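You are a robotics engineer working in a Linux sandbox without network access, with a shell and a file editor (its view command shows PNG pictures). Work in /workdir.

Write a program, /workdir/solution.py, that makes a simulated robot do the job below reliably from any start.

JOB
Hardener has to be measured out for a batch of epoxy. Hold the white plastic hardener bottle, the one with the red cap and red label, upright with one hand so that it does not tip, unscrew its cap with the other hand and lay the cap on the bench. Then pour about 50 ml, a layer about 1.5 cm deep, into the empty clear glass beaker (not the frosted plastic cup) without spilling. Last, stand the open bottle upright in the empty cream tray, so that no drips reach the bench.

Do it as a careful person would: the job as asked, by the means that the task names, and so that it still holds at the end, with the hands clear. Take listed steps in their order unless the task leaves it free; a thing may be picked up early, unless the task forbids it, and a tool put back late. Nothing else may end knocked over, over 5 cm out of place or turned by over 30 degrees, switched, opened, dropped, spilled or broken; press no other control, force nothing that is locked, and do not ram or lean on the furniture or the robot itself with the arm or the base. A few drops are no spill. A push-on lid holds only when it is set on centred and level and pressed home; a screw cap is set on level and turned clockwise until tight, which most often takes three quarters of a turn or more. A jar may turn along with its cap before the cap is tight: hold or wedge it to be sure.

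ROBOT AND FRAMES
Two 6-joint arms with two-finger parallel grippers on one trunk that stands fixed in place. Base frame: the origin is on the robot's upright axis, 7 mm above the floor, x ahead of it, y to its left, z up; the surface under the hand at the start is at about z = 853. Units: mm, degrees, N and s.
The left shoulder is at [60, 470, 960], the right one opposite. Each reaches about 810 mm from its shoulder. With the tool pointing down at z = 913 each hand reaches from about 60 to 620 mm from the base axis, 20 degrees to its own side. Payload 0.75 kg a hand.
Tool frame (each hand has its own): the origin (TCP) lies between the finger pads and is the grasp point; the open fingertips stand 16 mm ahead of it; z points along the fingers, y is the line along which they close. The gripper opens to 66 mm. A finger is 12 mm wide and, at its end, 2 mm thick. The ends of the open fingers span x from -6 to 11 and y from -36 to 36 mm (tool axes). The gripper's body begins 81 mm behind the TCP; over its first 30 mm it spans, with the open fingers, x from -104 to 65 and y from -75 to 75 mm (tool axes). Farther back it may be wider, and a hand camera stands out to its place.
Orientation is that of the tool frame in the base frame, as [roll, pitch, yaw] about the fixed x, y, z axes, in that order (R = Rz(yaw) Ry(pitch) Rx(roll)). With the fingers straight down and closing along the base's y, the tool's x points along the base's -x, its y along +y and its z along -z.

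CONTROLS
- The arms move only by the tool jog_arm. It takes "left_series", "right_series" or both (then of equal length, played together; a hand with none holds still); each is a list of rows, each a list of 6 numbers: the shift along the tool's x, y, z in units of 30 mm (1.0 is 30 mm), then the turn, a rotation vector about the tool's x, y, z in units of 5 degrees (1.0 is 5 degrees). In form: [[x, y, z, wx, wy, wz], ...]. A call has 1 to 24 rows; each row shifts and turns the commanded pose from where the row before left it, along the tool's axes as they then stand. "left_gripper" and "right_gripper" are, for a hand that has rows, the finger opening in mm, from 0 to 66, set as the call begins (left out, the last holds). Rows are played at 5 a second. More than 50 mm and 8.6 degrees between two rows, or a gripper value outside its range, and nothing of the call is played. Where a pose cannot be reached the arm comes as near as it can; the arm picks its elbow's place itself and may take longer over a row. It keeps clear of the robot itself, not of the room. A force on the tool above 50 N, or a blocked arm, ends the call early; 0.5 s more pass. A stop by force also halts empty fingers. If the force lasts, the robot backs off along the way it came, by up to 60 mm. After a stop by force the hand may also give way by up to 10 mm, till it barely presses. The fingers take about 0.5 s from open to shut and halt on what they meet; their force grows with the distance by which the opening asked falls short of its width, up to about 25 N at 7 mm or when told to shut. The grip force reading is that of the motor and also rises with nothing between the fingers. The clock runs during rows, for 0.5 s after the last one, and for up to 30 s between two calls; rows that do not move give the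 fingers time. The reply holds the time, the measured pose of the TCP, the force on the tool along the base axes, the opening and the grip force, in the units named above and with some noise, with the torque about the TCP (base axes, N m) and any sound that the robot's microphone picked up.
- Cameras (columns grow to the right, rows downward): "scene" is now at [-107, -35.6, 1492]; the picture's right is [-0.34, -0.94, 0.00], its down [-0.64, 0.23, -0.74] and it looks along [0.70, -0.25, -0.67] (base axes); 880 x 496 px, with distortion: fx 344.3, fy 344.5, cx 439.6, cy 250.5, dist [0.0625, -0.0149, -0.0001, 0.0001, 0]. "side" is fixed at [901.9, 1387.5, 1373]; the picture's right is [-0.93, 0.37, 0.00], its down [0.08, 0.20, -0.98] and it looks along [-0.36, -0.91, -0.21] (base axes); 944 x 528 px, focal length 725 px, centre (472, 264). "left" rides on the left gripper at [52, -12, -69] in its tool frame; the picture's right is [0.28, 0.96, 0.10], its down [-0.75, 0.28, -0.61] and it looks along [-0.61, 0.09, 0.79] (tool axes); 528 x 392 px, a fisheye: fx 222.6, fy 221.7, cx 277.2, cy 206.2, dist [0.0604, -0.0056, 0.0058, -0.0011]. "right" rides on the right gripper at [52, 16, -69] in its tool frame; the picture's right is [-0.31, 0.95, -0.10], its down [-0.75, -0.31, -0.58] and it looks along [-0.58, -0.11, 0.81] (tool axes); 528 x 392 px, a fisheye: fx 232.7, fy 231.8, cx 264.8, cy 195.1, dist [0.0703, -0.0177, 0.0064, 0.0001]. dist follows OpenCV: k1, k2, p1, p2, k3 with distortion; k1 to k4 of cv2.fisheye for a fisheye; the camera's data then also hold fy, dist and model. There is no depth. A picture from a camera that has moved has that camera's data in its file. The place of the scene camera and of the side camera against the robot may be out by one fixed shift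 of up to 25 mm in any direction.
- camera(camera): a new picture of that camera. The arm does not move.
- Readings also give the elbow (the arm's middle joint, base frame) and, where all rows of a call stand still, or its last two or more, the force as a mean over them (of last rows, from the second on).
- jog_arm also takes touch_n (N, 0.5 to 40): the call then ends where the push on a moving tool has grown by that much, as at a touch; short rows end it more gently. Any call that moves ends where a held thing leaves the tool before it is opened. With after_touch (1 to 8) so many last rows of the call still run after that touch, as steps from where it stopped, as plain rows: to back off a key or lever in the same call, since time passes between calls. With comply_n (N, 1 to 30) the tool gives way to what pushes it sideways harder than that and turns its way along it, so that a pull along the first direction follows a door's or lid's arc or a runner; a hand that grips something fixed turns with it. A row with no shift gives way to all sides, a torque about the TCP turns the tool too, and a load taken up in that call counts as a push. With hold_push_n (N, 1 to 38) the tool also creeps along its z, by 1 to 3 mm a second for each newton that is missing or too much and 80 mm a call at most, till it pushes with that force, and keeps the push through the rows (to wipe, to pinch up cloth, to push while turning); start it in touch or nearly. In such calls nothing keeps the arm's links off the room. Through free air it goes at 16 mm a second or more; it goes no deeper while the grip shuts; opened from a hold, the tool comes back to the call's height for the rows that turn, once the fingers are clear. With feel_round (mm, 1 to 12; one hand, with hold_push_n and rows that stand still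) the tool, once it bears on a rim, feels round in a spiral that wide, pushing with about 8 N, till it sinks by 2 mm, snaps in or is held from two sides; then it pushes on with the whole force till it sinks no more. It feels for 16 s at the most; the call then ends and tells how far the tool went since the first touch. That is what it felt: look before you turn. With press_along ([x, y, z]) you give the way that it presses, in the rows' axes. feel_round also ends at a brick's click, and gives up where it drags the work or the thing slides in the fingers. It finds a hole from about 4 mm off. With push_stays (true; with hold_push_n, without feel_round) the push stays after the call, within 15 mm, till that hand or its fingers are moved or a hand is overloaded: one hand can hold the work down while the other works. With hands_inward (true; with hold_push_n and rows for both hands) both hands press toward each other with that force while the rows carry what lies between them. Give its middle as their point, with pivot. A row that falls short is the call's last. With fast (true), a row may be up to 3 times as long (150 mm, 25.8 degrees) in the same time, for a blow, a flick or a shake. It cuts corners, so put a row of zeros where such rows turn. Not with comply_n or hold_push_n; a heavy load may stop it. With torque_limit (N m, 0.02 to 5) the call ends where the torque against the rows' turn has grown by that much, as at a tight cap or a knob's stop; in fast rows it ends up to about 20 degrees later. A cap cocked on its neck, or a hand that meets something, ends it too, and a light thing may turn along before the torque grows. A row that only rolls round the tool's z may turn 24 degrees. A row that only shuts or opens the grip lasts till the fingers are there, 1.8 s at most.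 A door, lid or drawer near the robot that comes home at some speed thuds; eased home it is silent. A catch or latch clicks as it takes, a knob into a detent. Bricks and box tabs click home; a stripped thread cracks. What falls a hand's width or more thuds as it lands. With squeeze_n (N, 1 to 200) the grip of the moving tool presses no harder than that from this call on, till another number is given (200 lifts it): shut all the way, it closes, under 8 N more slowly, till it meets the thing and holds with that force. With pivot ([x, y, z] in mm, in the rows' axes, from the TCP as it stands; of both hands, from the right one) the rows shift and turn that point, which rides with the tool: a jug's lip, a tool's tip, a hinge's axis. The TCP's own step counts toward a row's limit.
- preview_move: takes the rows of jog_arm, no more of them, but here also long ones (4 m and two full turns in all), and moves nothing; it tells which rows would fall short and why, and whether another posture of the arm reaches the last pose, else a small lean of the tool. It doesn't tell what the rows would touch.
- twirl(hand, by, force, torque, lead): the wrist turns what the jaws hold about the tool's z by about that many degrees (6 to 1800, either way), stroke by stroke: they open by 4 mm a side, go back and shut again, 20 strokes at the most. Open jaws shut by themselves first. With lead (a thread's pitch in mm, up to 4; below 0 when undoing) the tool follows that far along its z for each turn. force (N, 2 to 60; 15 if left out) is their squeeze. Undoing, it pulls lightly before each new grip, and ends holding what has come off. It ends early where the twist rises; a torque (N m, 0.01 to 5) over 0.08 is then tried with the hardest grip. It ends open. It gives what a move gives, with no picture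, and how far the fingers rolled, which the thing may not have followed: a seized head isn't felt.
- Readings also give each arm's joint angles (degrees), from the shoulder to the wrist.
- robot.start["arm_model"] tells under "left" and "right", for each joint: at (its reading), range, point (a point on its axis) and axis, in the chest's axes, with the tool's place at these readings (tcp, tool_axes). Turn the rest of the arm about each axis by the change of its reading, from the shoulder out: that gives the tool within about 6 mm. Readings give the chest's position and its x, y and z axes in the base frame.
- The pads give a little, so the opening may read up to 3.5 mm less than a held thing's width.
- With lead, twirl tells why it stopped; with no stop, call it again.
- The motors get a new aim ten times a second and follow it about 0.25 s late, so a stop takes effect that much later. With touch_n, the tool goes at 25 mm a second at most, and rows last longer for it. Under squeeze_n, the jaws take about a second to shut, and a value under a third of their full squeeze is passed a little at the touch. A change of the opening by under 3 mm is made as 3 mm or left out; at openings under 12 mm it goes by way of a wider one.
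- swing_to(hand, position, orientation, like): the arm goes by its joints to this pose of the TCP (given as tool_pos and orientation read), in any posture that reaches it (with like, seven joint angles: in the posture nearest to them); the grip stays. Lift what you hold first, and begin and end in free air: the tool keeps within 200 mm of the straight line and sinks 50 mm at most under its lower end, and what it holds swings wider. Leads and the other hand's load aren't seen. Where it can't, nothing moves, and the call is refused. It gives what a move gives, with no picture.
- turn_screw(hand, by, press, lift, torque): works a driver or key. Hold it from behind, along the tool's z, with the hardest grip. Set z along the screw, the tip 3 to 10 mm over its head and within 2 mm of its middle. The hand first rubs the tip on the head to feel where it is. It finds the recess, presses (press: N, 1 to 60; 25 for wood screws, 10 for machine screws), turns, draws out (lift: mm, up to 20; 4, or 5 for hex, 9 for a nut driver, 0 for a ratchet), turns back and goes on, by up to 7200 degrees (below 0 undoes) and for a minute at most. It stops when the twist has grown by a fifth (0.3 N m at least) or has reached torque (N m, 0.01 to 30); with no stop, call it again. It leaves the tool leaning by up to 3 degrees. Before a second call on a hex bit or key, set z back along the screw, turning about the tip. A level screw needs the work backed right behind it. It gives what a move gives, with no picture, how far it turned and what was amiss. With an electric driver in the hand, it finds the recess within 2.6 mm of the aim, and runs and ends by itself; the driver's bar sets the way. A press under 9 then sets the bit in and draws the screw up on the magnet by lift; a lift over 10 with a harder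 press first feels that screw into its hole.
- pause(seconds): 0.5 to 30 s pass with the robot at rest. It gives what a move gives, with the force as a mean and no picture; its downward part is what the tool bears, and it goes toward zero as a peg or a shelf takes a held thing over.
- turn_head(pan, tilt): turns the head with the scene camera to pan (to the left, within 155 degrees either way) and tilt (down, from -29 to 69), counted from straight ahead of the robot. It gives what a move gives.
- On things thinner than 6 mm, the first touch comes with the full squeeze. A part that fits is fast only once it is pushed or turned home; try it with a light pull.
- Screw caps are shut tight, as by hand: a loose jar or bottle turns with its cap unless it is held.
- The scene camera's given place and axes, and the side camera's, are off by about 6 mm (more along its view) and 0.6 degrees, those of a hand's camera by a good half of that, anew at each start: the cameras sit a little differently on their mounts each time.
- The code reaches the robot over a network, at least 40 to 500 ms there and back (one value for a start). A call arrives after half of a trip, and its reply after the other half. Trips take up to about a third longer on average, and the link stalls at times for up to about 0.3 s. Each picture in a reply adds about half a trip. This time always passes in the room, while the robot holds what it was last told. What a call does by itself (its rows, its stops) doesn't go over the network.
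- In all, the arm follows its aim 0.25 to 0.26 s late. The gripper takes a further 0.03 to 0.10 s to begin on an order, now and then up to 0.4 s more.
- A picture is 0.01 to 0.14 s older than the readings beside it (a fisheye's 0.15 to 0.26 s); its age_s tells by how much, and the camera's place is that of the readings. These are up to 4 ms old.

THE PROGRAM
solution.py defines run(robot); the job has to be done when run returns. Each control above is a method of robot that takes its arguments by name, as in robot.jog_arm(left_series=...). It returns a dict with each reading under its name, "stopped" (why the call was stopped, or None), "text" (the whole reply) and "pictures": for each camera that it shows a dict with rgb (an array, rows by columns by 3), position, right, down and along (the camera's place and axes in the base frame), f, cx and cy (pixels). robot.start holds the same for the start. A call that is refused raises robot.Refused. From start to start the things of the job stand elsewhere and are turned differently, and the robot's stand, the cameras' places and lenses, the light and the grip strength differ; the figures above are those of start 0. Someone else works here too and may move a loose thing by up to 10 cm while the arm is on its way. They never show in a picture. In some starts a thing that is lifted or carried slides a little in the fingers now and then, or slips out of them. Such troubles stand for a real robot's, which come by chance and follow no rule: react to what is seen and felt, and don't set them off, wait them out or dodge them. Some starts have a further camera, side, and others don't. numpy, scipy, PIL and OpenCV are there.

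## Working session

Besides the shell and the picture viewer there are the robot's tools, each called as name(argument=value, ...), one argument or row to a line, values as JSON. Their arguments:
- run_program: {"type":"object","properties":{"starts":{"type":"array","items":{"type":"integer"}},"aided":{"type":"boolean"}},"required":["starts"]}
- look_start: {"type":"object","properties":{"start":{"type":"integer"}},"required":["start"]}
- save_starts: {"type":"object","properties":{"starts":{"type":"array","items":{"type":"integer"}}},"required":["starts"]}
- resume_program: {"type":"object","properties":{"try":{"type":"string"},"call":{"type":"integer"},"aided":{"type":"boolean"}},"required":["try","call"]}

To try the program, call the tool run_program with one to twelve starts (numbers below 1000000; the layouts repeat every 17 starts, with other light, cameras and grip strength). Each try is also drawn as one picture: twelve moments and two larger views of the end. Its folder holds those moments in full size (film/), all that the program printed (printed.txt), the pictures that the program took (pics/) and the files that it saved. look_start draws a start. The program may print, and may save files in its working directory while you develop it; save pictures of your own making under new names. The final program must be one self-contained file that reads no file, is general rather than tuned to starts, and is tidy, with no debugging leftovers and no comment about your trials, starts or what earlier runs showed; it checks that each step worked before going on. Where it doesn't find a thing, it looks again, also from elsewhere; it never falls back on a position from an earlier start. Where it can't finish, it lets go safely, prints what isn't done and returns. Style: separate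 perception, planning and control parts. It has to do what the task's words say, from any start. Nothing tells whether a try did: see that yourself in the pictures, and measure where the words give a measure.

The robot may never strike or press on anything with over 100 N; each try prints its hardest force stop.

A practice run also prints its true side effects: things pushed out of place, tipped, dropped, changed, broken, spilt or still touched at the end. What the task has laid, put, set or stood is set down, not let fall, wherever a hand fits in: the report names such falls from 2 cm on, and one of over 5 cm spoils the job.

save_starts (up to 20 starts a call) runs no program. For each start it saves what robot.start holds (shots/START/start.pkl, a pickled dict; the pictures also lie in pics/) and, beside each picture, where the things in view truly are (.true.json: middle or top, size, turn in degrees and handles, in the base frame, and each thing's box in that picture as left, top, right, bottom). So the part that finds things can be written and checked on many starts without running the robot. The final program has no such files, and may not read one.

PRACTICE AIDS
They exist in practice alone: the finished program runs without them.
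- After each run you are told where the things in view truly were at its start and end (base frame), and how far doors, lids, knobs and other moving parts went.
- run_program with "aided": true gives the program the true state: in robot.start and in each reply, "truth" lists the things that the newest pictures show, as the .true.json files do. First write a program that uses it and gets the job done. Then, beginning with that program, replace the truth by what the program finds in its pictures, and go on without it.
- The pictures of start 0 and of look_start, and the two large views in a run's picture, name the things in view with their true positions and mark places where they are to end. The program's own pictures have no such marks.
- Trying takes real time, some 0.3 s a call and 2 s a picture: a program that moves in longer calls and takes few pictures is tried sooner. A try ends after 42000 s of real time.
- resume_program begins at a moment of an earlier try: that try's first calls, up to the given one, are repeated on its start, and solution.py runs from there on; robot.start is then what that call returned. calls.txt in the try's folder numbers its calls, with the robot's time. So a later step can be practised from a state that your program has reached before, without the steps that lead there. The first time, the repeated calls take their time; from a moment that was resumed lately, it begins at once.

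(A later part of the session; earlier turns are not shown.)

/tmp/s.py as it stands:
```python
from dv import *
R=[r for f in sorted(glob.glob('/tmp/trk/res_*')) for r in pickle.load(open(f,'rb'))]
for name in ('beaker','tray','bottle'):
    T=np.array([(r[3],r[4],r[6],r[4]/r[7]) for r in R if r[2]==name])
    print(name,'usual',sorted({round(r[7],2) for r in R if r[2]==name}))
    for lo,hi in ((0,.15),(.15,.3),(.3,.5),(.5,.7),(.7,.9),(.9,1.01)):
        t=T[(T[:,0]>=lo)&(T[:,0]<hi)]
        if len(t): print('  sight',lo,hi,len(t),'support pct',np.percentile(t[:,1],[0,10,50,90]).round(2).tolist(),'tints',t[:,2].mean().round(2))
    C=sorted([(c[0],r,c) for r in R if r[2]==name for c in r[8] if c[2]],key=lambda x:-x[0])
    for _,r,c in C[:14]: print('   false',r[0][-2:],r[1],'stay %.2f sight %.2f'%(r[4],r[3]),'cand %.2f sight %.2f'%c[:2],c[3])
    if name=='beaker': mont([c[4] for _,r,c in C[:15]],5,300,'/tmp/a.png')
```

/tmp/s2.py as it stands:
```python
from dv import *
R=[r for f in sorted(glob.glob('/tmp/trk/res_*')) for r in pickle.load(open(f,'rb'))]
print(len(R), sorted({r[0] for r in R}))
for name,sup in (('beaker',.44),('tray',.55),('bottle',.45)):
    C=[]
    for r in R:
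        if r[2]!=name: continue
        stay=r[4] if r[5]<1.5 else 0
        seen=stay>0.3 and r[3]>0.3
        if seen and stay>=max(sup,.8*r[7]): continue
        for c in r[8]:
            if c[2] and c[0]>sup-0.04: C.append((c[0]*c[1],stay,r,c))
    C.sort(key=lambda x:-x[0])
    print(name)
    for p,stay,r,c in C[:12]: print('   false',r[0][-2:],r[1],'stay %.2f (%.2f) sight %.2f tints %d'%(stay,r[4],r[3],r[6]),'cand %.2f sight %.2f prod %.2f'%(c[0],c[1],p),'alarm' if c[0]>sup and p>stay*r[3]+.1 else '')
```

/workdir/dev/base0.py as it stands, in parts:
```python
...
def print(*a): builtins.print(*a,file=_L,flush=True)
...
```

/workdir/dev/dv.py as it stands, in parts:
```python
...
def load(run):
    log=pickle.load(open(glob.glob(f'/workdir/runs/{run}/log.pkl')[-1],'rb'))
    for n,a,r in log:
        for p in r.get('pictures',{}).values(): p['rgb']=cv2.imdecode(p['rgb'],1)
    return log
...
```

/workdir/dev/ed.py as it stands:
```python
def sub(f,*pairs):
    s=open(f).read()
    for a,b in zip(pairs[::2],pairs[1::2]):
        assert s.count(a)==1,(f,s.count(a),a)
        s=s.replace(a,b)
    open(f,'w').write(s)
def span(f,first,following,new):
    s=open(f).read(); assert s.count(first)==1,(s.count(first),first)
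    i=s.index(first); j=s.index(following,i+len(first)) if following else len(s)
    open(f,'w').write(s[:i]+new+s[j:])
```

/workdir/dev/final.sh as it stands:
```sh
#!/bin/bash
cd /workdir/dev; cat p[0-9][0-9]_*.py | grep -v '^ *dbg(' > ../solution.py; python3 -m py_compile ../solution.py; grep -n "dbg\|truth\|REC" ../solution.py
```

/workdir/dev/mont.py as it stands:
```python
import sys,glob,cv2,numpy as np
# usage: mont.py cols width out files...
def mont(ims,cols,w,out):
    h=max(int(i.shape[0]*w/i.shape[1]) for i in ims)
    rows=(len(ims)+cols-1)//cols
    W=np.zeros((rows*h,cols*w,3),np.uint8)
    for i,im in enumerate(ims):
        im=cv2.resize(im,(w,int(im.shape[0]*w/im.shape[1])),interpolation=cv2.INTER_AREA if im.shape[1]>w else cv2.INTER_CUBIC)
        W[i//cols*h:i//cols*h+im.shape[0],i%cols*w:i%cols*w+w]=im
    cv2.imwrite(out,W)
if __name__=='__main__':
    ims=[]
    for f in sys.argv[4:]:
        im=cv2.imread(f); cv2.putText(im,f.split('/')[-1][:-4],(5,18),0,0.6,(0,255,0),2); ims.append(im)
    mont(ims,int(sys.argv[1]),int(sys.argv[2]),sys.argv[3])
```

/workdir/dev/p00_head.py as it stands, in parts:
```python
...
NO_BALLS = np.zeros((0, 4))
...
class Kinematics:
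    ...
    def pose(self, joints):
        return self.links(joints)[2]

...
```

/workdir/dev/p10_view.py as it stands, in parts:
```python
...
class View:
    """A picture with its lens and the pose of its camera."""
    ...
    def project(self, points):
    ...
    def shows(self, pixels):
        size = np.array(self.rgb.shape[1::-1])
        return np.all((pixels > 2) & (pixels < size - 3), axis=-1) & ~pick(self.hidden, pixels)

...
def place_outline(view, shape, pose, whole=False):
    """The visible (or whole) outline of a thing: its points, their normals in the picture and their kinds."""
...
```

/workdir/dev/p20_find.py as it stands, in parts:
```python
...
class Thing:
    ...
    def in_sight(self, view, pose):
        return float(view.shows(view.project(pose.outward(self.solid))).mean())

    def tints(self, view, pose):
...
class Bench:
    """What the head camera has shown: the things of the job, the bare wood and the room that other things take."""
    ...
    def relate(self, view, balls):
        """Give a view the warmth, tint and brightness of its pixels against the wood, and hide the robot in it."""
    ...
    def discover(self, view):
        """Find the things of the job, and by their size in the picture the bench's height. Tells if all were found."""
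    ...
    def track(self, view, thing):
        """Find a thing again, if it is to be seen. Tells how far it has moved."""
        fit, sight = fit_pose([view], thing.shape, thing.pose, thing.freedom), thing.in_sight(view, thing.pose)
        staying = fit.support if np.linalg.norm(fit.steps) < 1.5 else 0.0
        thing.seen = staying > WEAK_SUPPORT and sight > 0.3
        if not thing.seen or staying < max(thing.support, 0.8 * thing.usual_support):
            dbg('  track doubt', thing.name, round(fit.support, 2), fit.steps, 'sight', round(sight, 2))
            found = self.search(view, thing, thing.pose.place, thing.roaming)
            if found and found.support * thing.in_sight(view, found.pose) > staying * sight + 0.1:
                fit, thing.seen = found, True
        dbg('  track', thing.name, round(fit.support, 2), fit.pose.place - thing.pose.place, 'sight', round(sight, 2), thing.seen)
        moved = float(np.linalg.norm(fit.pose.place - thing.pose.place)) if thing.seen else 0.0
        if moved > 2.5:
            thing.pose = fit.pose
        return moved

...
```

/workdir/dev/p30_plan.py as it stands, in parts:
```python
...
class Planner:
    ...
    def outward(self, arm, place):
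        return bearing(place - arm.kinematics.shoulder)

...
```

View /tmp/a.png

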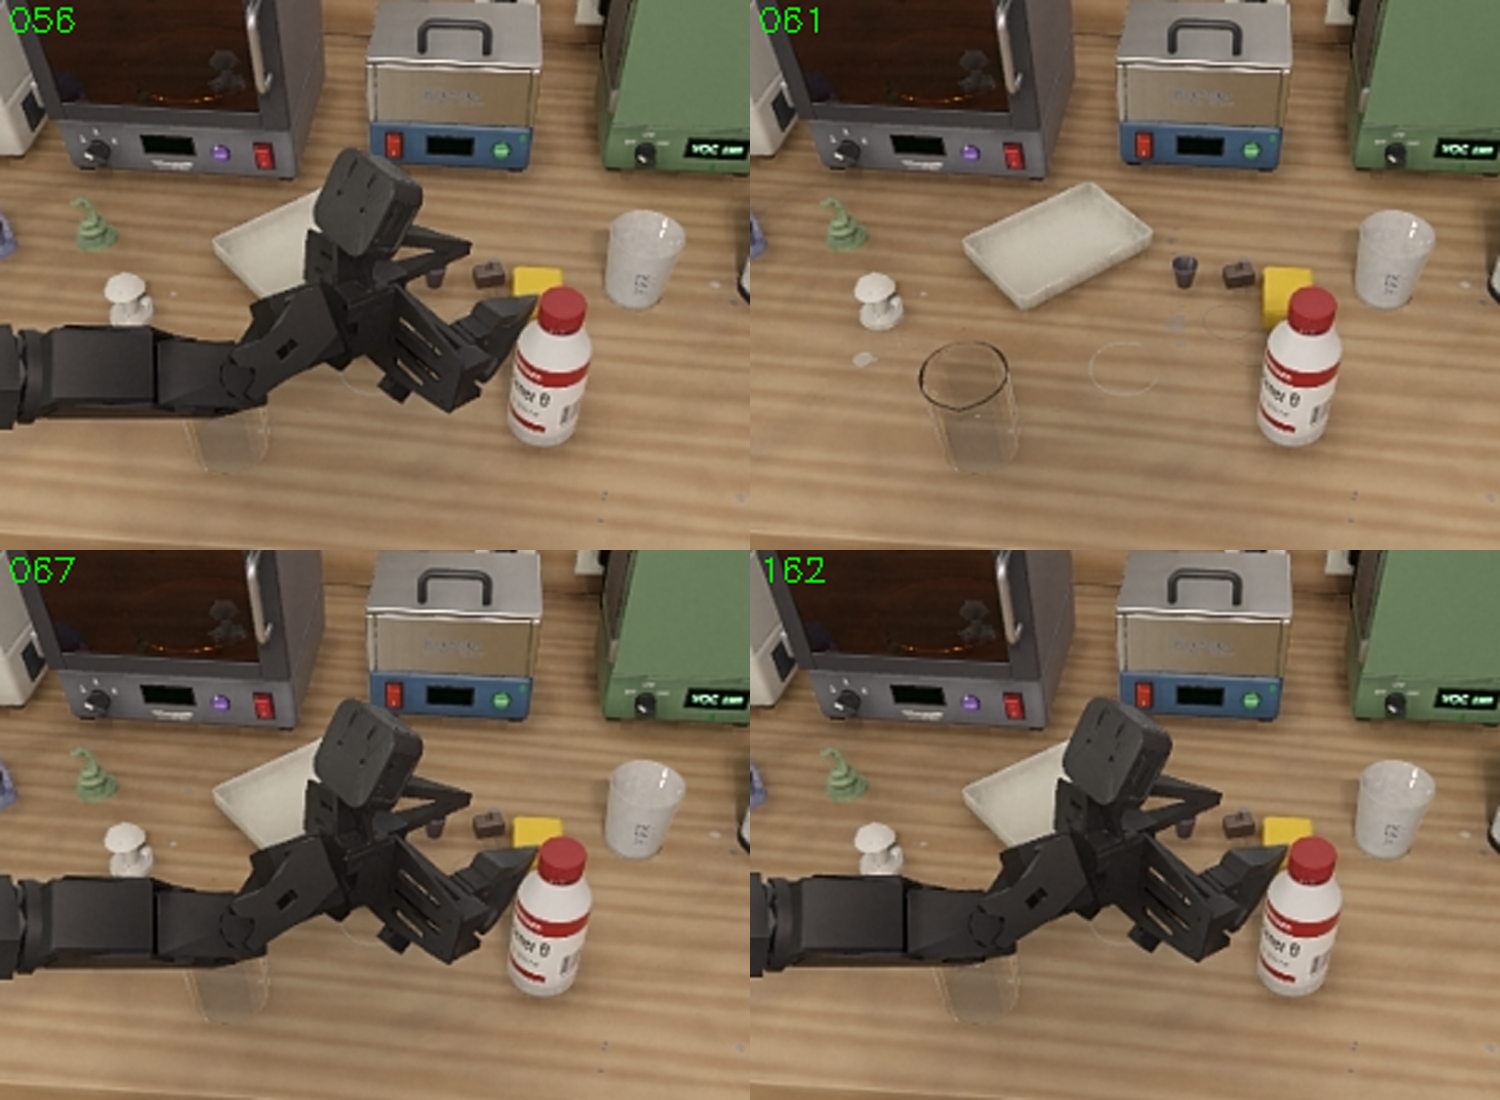

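```bash
cd /workdir/dev; cat dv.py | head -60; cat > /tmp/t.py <<'E'
from dv import *
import dv, json
dv.dbg=print
def V(n,run='020_start100'):
    p=json.load(open(f'/workdir/runs/{run}/pics/{n}_scene.json')); p['rgb']=cv2.imread(f'/workdir/runs/{run}/pics/{n}_scene.png')[...,::-1]; return View(p)
B=Bench(); v=B.relate(V('061'),NO_BALLS); print(B.discover(v),[(t.name,t.pose.place,t.usual_support) for t in B.things])
balls=np.array([[x,y,1100,70] for x in (250,300,350,400) for y in range(-100,500,50)],float)
P={t.name:t.pose for t in B.things}
for n in ('056','067','078','162'):
    v=B.relate(V(n),balls); print(n)
    for t in B.things: t.pose=P[t.name]; B.track(v,t)
E
./py /tmp/t.py
```

```text
import sys,glob,pickle,json,os,time
sys.path.insert(0,'/workdir/dev')
for _f in sorted(glob.glob('/workdir/dev/p[0-9][0-9]_*.py')): exec(compile(open(_f).read(),_f,'exec'))
from mont import mont
np.set_printoptions(precision=1,suppress=True,linewidth=200)
def tool(r,h): return Pose(r[h+'_tool_pos'],Rotation.from_euler('xyz',r[h+'_orientation'],degrees=True).as_matrix())
def truth_of(r): return {t['name']:t for t in r['truth']}
def tpose(t): return Pose([*t['centre'][:2],t['foot_top_z'][0]],turn([0,0,t['yaw']]))
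def overlay(view,items,S=2,crop=None,text=None):
    im=cv2.resize(view.rgb.astype(np.uint8)[...,::-1],None,fx=S,fy=S,interpolation=cv2.INTER_CUBIC); allp=[]
    for shape,pose in items:
        P,N,K=place_outline(view,shape,pose); px=(view.project(P)+0.5)*S-0.5; allp.append(px)
        for p,n,k in zip(px,N,K):
            cv2.circle(im,tuple(np.round(p*16).astype(int)),16,[(0,255,0),(255,0,0),(255,0,255),(0,255,255)][k],-1,cv2.LINE_AA,4)
    if crop is not None and len(np.vstack(allp)):
        a=np.vstack(allp); c=(a.min(0)+a.max(0))/2; h=int((a.max(0)-a.min(0)).max()/2+crop*S)
        im=cv2.getRectSubPix(im,(2*h,2*h),(float(c[0]),float(c[1])))
    if text: cv2.putText(im,text,(5,int(im.shape[0]/16)),0,im.shape[0]/600,(0,255,0),max(1,im.shape[0]//350))
    return im
def load(run):
    log=pickle.load(open(glob.glob(f'/workdir/runs/{run}/log.pkl')[-1],'rb'))
    for n,a,r in log:
        for p in r.get('pictures',{}).values(): p['rgb']=cv2.imdecode(p['rgb'],1)
    return log
def all_truth(log):
    T={}
    for n,a,r in log: T.update({t['name']:t for t in r.get('truth') or []})
    return T
dbg=print
def restore(arms,state):
    for a,s in zip(arms,state):
        for k,v in s.items(): setattr(a,k,Pose(*v) if isinstance(getattr(a,k),Pose) else np.array(v))
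def job_at(run,state=None,log=None):
    """A Job with the checkpointed state, no robot."""
    import zlib,base64
    log=log or load(run)
    class Rb: start=log[0][2]
    J=Job(Rb); d=glob.glob(f'/workdir/runs/{run}')[-1]
    ns=sorted(int(f.split('state')[-1][:-3]) for f in glob.glob(d+'/state*.py'))
    n=ns[state] if state is not None and state<5 else state or ns[-1]
    g={}; exec(open(f'{d}/state{n}.py' if n in ns else f'{d}/replay/state{n}.py').read(),g)
    b=J.bench
    for o,s in zip([J,J.left,J.right,b,b.bottle,b.beaker,b.tray,b.cap],pickle.loads(zlib.decompress(base64.b64decode(g['STATE'])))):
        for k,v in s.items(): k in('in_tray','support') or setattr(o,k,Pose(v[1],v[2]) if isinstance(v,tuple) and len(v)==3 and isinstance(v[0],str) else v)
    J.mark_opened(J.opened)
    for a in J.arms: a.load=a.load and getattr(b,a.load)
    return J,log
def readings_at(log,i):
    return next(r for n,a,r in log[i::-1] if 'left_tool_pos' in r)
def gauge_seq(run,which=-1):
    d=glob.glob(f'/workdir/runs/{run}')[-1]; log=pickle.load(open(d+'/log.pkl','rb'))
    D=sorted((pickle.load(open(f,'rb')) for f in glob.glob(d+'/gauge*.pkl')),key=lambda D:D['first'])[which]
    idx=[]
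    for i in range(D['first'],len(log)):
        n,a,r=log[i]
        if 'right_series' in a or a.get('hand')=='right': break
        if n=='camera' and a['camera']=='right': idx.append(i)
    V=[View(dict(log[i][2]['pictures']['right'],rgb=cv2.imdecode(log[i][2]['pictures']['right']['rgb'],1)),Pose(*D['corr'])) for i in idx]
    return V,D,[(i,readings_at(log,i)['time_s'],-readings_at(log,i)['left_joint angles'][6]) for i in idx]
def unroll(v,foot,k=6,top=30):
  search bottle [(0.77, [373.0, -119.0, 866.0], True), (0.77, [373.0, -119.0, 866.0], True), (0.34, [541.0, -372.0, 873.0], False), (0.19, [520.0, -222.0, 870.0], False), (0.21, [516.0, -221.0, 873.0], False)]
  search tray [(0.96, [613.0, 109.0, 864.0], True), (0.95, [612.0, 109.0, 864.0], True), (0.96, [613.0, 109.0, 864.0], True), (0.95, [613.0, 109.0, 864.0], True), (0.96, [613.0, 108.0, 865.0], True)]
  search beaker [(0.62, [349.0, 158.0, 865.0], True), (0.35, [807.0, -186.0, 856.0], False), (0.36, [880.0, -201.0, 848.0], False), (0.32, [591.0, -325.0, 860.0], False), (0.24, [816.0, 84.0, 855.0], False)]
True [('bottle', array([ 374.3, -119.7,  865.1]), 0.7676846793643122), ('beaker', array([348.2, 157.4, 865.1]), 0.6196472387652103), ('tray', array([611.7, 108.4, 865.1]), 0.9610074992579826)]
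056
  track bottle 0.75 [-0. -0.  0.] sight 0.95 True
  track doubt beaker 0.27 [ 1.  -0.3] sight 0.43
  search beaker [(0.15, [338.0, 166.0, 865.0], False), (0.23, [498.0, 217.0, 865.0], False), (0.11, [288.0, 206.0, 865.0], False), (0.17, [329.0, 77.0, 865.0], False), (0.23, [467.0, 201.0, 865.0], False)]
  track beaker 0.27 [ 2.9 -1.   0. ] sight 0.43 False
  track doubt tray 0.98 [-0.2 -0.  -0.1] sight 0.28
  search tray [(0.98, [611.0, 109.0, 865.0], False), (0.94, [577.0, 113.0, 865.0], True), (0.93, [610.0, 109.0, 865.0], False), (0.88, [578.0, 112.0, 865.0], True), (0.88, [575.0, 114.0, 865.0], True)]
  track tray 0.94 [-34.7   4.4   0. ] sight 0.28 True
067
  track bottle 0.75 [-0.1 -0.   0. ] sight 0.95 True
  track doubt beaker 0.18 [ 1.  -0.2] sight 0.46
  search beaker [(0.16, [339.0, 166.0, 865.0], False), (0.23, [498.0, 217.0, 865.0], False), (0.15, [340.0, 21.0, 865.0], False), (0.22, [466.0, 201.0, 865.0], False), (0.09, [342.0, 237.0, 865.0], False)]
  track beaker 0.18 [ 3.1 -0.7  0. ] sight 0.46 False
  track doubt tray 0.98 [-0.2 -0.1 -0. ] sight 0.29
  search tray [(0.98, [611.0, 109.0, 865.0], False), (0.94, [577.0, 113.0, 865.0], True), (0.88, [578.0, 112.0, 865.0], True), (0.93, [610.0, 109.0, 865.0], False), (0.98, [612.0, 108.0, 865.0], False)]
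  track tray 0.94 [-34.7   4.4   0. ] sight 0.29 True
078
  track bottle 0.76 [-0.1 -0.   0. ] sight 0.94 True
  track doubt beaker 0.24 [ 1.2 -0.2] sight 0.46
  search beaker [(0.13, [339.0, 167.0, 865.0], False), (0.15, [286.0, 194.0, 865.0], False), (0.15, [328.0, 71.0, 865.0], False), (0.23, [498.0, 217.0, 865.0], False), (0.08, [287.0, 203.0, 865.0], False)]
  track beaker 0.24 [ 3.5 -0.5  0. ] sight 0.46 False
  track doubt tray 0.97 [-0.1 -0.1 -0. ] sight 0.28
  search tray [(0.98, [611.0, 108.0, 865.0], False), (0.94, [577.0, 113.0, 865.0], True), (0.95, [612.0, 108.0, 865.0], False), (0.93, [610.0, 109.0, 865.0], False), (0.88, [578.0, 112.0, 865.0], True)]
  track tray 0.94 [-34.6   4.4   0. ] sight 0.28 True
162
  track bottle 0.75 [-0.1 -0.   0. ] sight 0.95 True
  track doubt beaker 0.3 [ 1.1 -0.3] sight 0.48
  search beaker [(0.14, [338.0, 166.0, 865.0], False), (0.24, [498.0, 217.0, 865.0], False), (0.16, [329.0, 78.0, 865.0], False), (0.12, [288.0, 203.0, 865.0], False), (0.13, [285.0, 193.0, 865.0], False)]
  track beaker 0.3 [ 3.3 -0.8  0. ] sight 0.48 False
  track doubt tray 0.98 [-0.1 -0.1 -0. ] sight 0.27
  search tray [(0.97, [611.0, 109.0, 865.0], False), (0.94, [577.0, 113.0, 865.0], False), (0.93, [610.0, 109.0, 865.0], False), (0.96, [612.0, 108.0, 865.0], False), (0.91, [578.0, 111.0, 865.0], False)]
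  track tray 0.98 [-0.4 -0.2  0. ] sight 0.27 False
```

```bash
cd /workdir/dev; cat > /tmp/e.py <<'E'
from ed import sub
sub('p20_find.py','''        return float(view.shows(view.project(pose.outward(self.solid))).mean())
''','''        """The share of its outline that the robot does not hide."""
        points, _, _ = place_outline(view, self.shape, pose, whole=True)
        return float(view.shows(view.project(points)).mean())
''','staying * sight + 0.1:','staying * sight + thing.support / 3:')
E
./py /tmp/e.py; ./py /tmp/t.py | grep -v "search b"; time (./py rp2.py 019_start87 019_start88 019_start89 019_start90 019_start91 019_start92 > /tmp/o1 2>&1 & ./py rp2.py 019_start93 019_start94 019_start95 019_start96 019_start97 019_start98 > /tmp/o2 2>&1; wait); cat /tmp/o1 /tmp/o2 | cut -c1-100
```

```text
  search tray [(0.96, [613.0, 109.0, 864.0], True), (0.95, [612.0, 109.0, 864.0], True), (0.96, [613.0, 109.0, 864.0], True), (0.95, [613.0, 109.0, 864.0], True), (0.96, [613.0, 108.0, 865.0], True)]
True [('bottle', array([ 374.3, -119.7,  865.1]), 0.7676846793643122), ('beaker', array([348.2, 157.4, 865.1]), 0.6196472387652103), ('tray', array([611.7, 108.4, 865.1]), 0.9610074992579826)]
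056
  track bottle 0.75 [-0. -0.  0.] sight 0.93 True
  track doubt beaker 0.27 [ 1.  -0.3] sight 0.21
  track beaker 0.27 [ 2.9 -1.   0. ] sight 0.21 False
  track tray 0.98 [-0.5 -0.1  0. ] sight 0.38 True
067
  track bottle 0.75 [-0.1 -0.   0. ] sight 0.92 True
  track doubt beaker 0.18 [ 1.  -0.2] sight 0.21
  track beaker 0.18 [ 3.1 -0.7  0. ] sight 0.21 False
  track tray 0.98 [-0.5 -0.2  0. ] sight 0.39 True
078
  track bottle 0.76 [-0.1 -0.   0. ] sight 0.91 True
  track doubt beaker 0.24 [ 1.2 -0.2] sight 0.21
  track beaker 0.24 [ 3.5 -0.5  0. ] sight 0.21 False
  track tray 0.97 [-0.4 -0.2  0. ] sight 0.39 True
162
  track bottle 0.75 [-0.1 -0.   0. ] sight 0.93 True
  track doubt beaker 0.3 [ 1.1 -0.3] sight 0.21
  track beaker 0.3 [ 3.3 -0.8  0. ] sight 0.21 False
  track tray 0.98 [-0.4 -0.2  0. ] sight 0.38 True
Still running in the background as job /tmp/bash_jobs.1000/cf5db1eb8b82 (pid 9266).
```

```bash
cd /workdir/dev; tail -15 /tmp/bash_jobs.1000/cf5db1eb8b82/stdout | cut -c1-80; rm /tmp/trk/res_*; export OMP_NUM_THREADS=1; A=$(ls /tmp/trk | grep 018 | sed 's/.pkl//'); B=$(ls /tmp/trk | grep 019 | sed 's/.pkl//'); time (./py tk2.py $A & ./py tk2.py $B; wait); sed -i "s/'alarm' if c\[0\]>sup and p>stay\*r\[3\]+.1/'alarm' if c[0]*c[1]**.5>sup and p>stay*r[3]+sup\/3/; s/c\[0\]>sup-0.04/c[0]*c[1]**.5>sup-0.12/; s/'bottle',.45/'bottle',.41/" /tmp/s2.py; ./py /tmp/s2.py; ./py /tmp/s.py | grep -v false
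```

```text
Done. The hardener stands 13.5 mm deep.
Done. The hardener stands 14.2 mm deep.
Done. The hardener stands 14.2 mm deep.
Setback: the right hand was stopped: stopped in row 4 (right hand): the held thi
Done. The hardener stands 13.8 mm deep.
Done. The hardener stands 14.2 mm deep.
Done. The hardener stands 13.8 mm deep.
Done. The hardener stands 14.8 mm deep.
Done. The hardener stands 14.2 mm deep.
Done. The hardener stands 14.5 mm deep.
Setback: the left hand was stopped: stopped in row 6 (left hand): the held thing
Done. The hardener stands 15.0 mm deep.
Setback: the right hand was stopped: stopped in row 4 (right hand): the held thi
Done. The hardener stands 15.2 mm deep.
Done. The hardener stands 14.5 mm deep.
1069 ['018_start65', '018_start74', '018_start77', '018_start78', '018_start79', '018_start80', '018_start81', '018_start82', '018_start83', '018_start84', '018_start85', '018_start86', '019_start87', '019_start88', '019_start89', '019_start90', '019_start91', '019_start92', '019_start93', '019_start94', '019_start95', '019_start96', '019_start97', '019_start98']
beaker
   false 65 103 stay 0.43 (0.43) sight 0.32 tints 1 cand 0.47 sight 0.59 prod 0.28 
tray
   false 77 174 stay 0.87 (0.87) sight 0.29 tints 1 cand 0.85 sight 0.31 prod 0.27 
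   false 77 174 stay 0.87 (0.87) sight 0.29 tints 1 cand 0.79 sight 0.31 prod 0.25 
   false 80 144 stay 0.94 (0.94) sight 0.21 tints 1 cand 0.94 sight 0.24 prod 0.22 
   false 80 144 stay 0.94 (0.94) sight 0.21 tints 1 cand 0.88 sight 0.25 prod 0.22 
bottle
   false 94 304 stay 0.00 (0.60) sight 1.00 tints 1 cand 0.60 sight 1.00 prod 0.60 alarm
   false 84 256 stay 0.00 (0.52) sight 1.00 tints 1 cand 0.52 sight 1.00 prod 0.52 alarm
beaker usual [0.55, 0.56, 0.58, 0.6, 0.61, 0.64, 0.65, 0.66, 0.68, 0.7, 0.72, 0.74]
  sight 0 0.15 12 support pct [0.0, 0.0, 0.0, 0.3] tints 0.0
  sight 0.15 0.3 26 support pct [0.16, 0.22, 0.39, 0.53] tints 0.27
  sight 0.3 0.5 50 support pct [0.19, 0.4, 0.58, 0.75] tints 0.38
  sight 0.5 0.7 47 support pct [0.27, 0.49, 0.58, 0.73] tints 0.7
  sight 0.7 0.9 112 support pct [0.52, 0.54, 0.64, 0.72] tints 0.82
  sight 0.9 1.01 138 support pct [0.5, 0.56, 0.63, 0.7] tints 1.0
tray usual [0.83, 0.85, 0.87, 0.88, 0.89, 0.91, 0.92, 0.93, 0.95, 0.96]
  sight 0 0.15 31 support pct [0.0, 0.0, 0.0, 0.0] tints 0.0
  sight 0.15 0.3 43 support pct [0.49, 0.69, 0.91, 0.96] tints 0.14
  sight 0.3 0.5 76 support pct [0.68, 0.77, 0.92, 0.96] tints 0.45
  sight 0.5 0.7 109 support pct [0.76, 0.81, 0.91, 0.96] tints 0.95
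  sight 0.7 0.9 101 support pct [0.71, 0.79, 0.88, 0.95] tints 0.99
  sight 0.9 1.01 124 support pct [0.69, 0.78, 0.87, 0.95] tints 1.0
bottle usual [0.59, 0.6, 0.64, 0.65, 0.69, 0.71, 0.73, 0.74, 0.75, 0.76, 0.78, 0.83]
  sight 0.15 0.3 1 support pct [0.53, 0.53, 0.53, 0.53] tints 0.0
  sight 0.3 0.5 36 support pct [0.41, 0.51, 0.61, 0.76] tints 0.0
  sight 0.5 0.7 44 support pct [0.46, 0.56, 0.65, 0.77] tints 0.14
  sight 0.7 0.9 23 support pct [0.54, 0.63, 0.74, 0.79] tints 1.0
  sight 0.9 1.01 96 support pct [0.43, 0.55, 0.68, 0.75] tints 1.0
real	5m27.810s
user	10m15.219s
sys	0m2.912s
```

```bash
cd /workdir/dev; grep -n "turn_head" ../runs/020_start1{02,09,10}/calls.txt | cut -c1-120; grep -c pause ../runs/020_start110/calls.txt; grep pause ../runs/020_start110/calls.txt | sed -n '1p;$p'; ./final.sh; cp ../solution.py old/final_021.py
```

```text
../runs/020_start102/calls.txt:5:5 7.5 s turn_head
../runs/020_start102/calls.txt:134:134 213.5 s turn_head
../runs/020_start109/calls.txt:5:5 6.9 s turn_head
../runs/020_start109/calls.txt:127:127 182.1 s turn_head
../runs/020_start110/calls.txt:5:5 7.1 s turn_head
../runs/020_start110/calls.txt:100:100 171.7 s turn_head
10
221 314.4 s pause
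252 343.6 s pause
```

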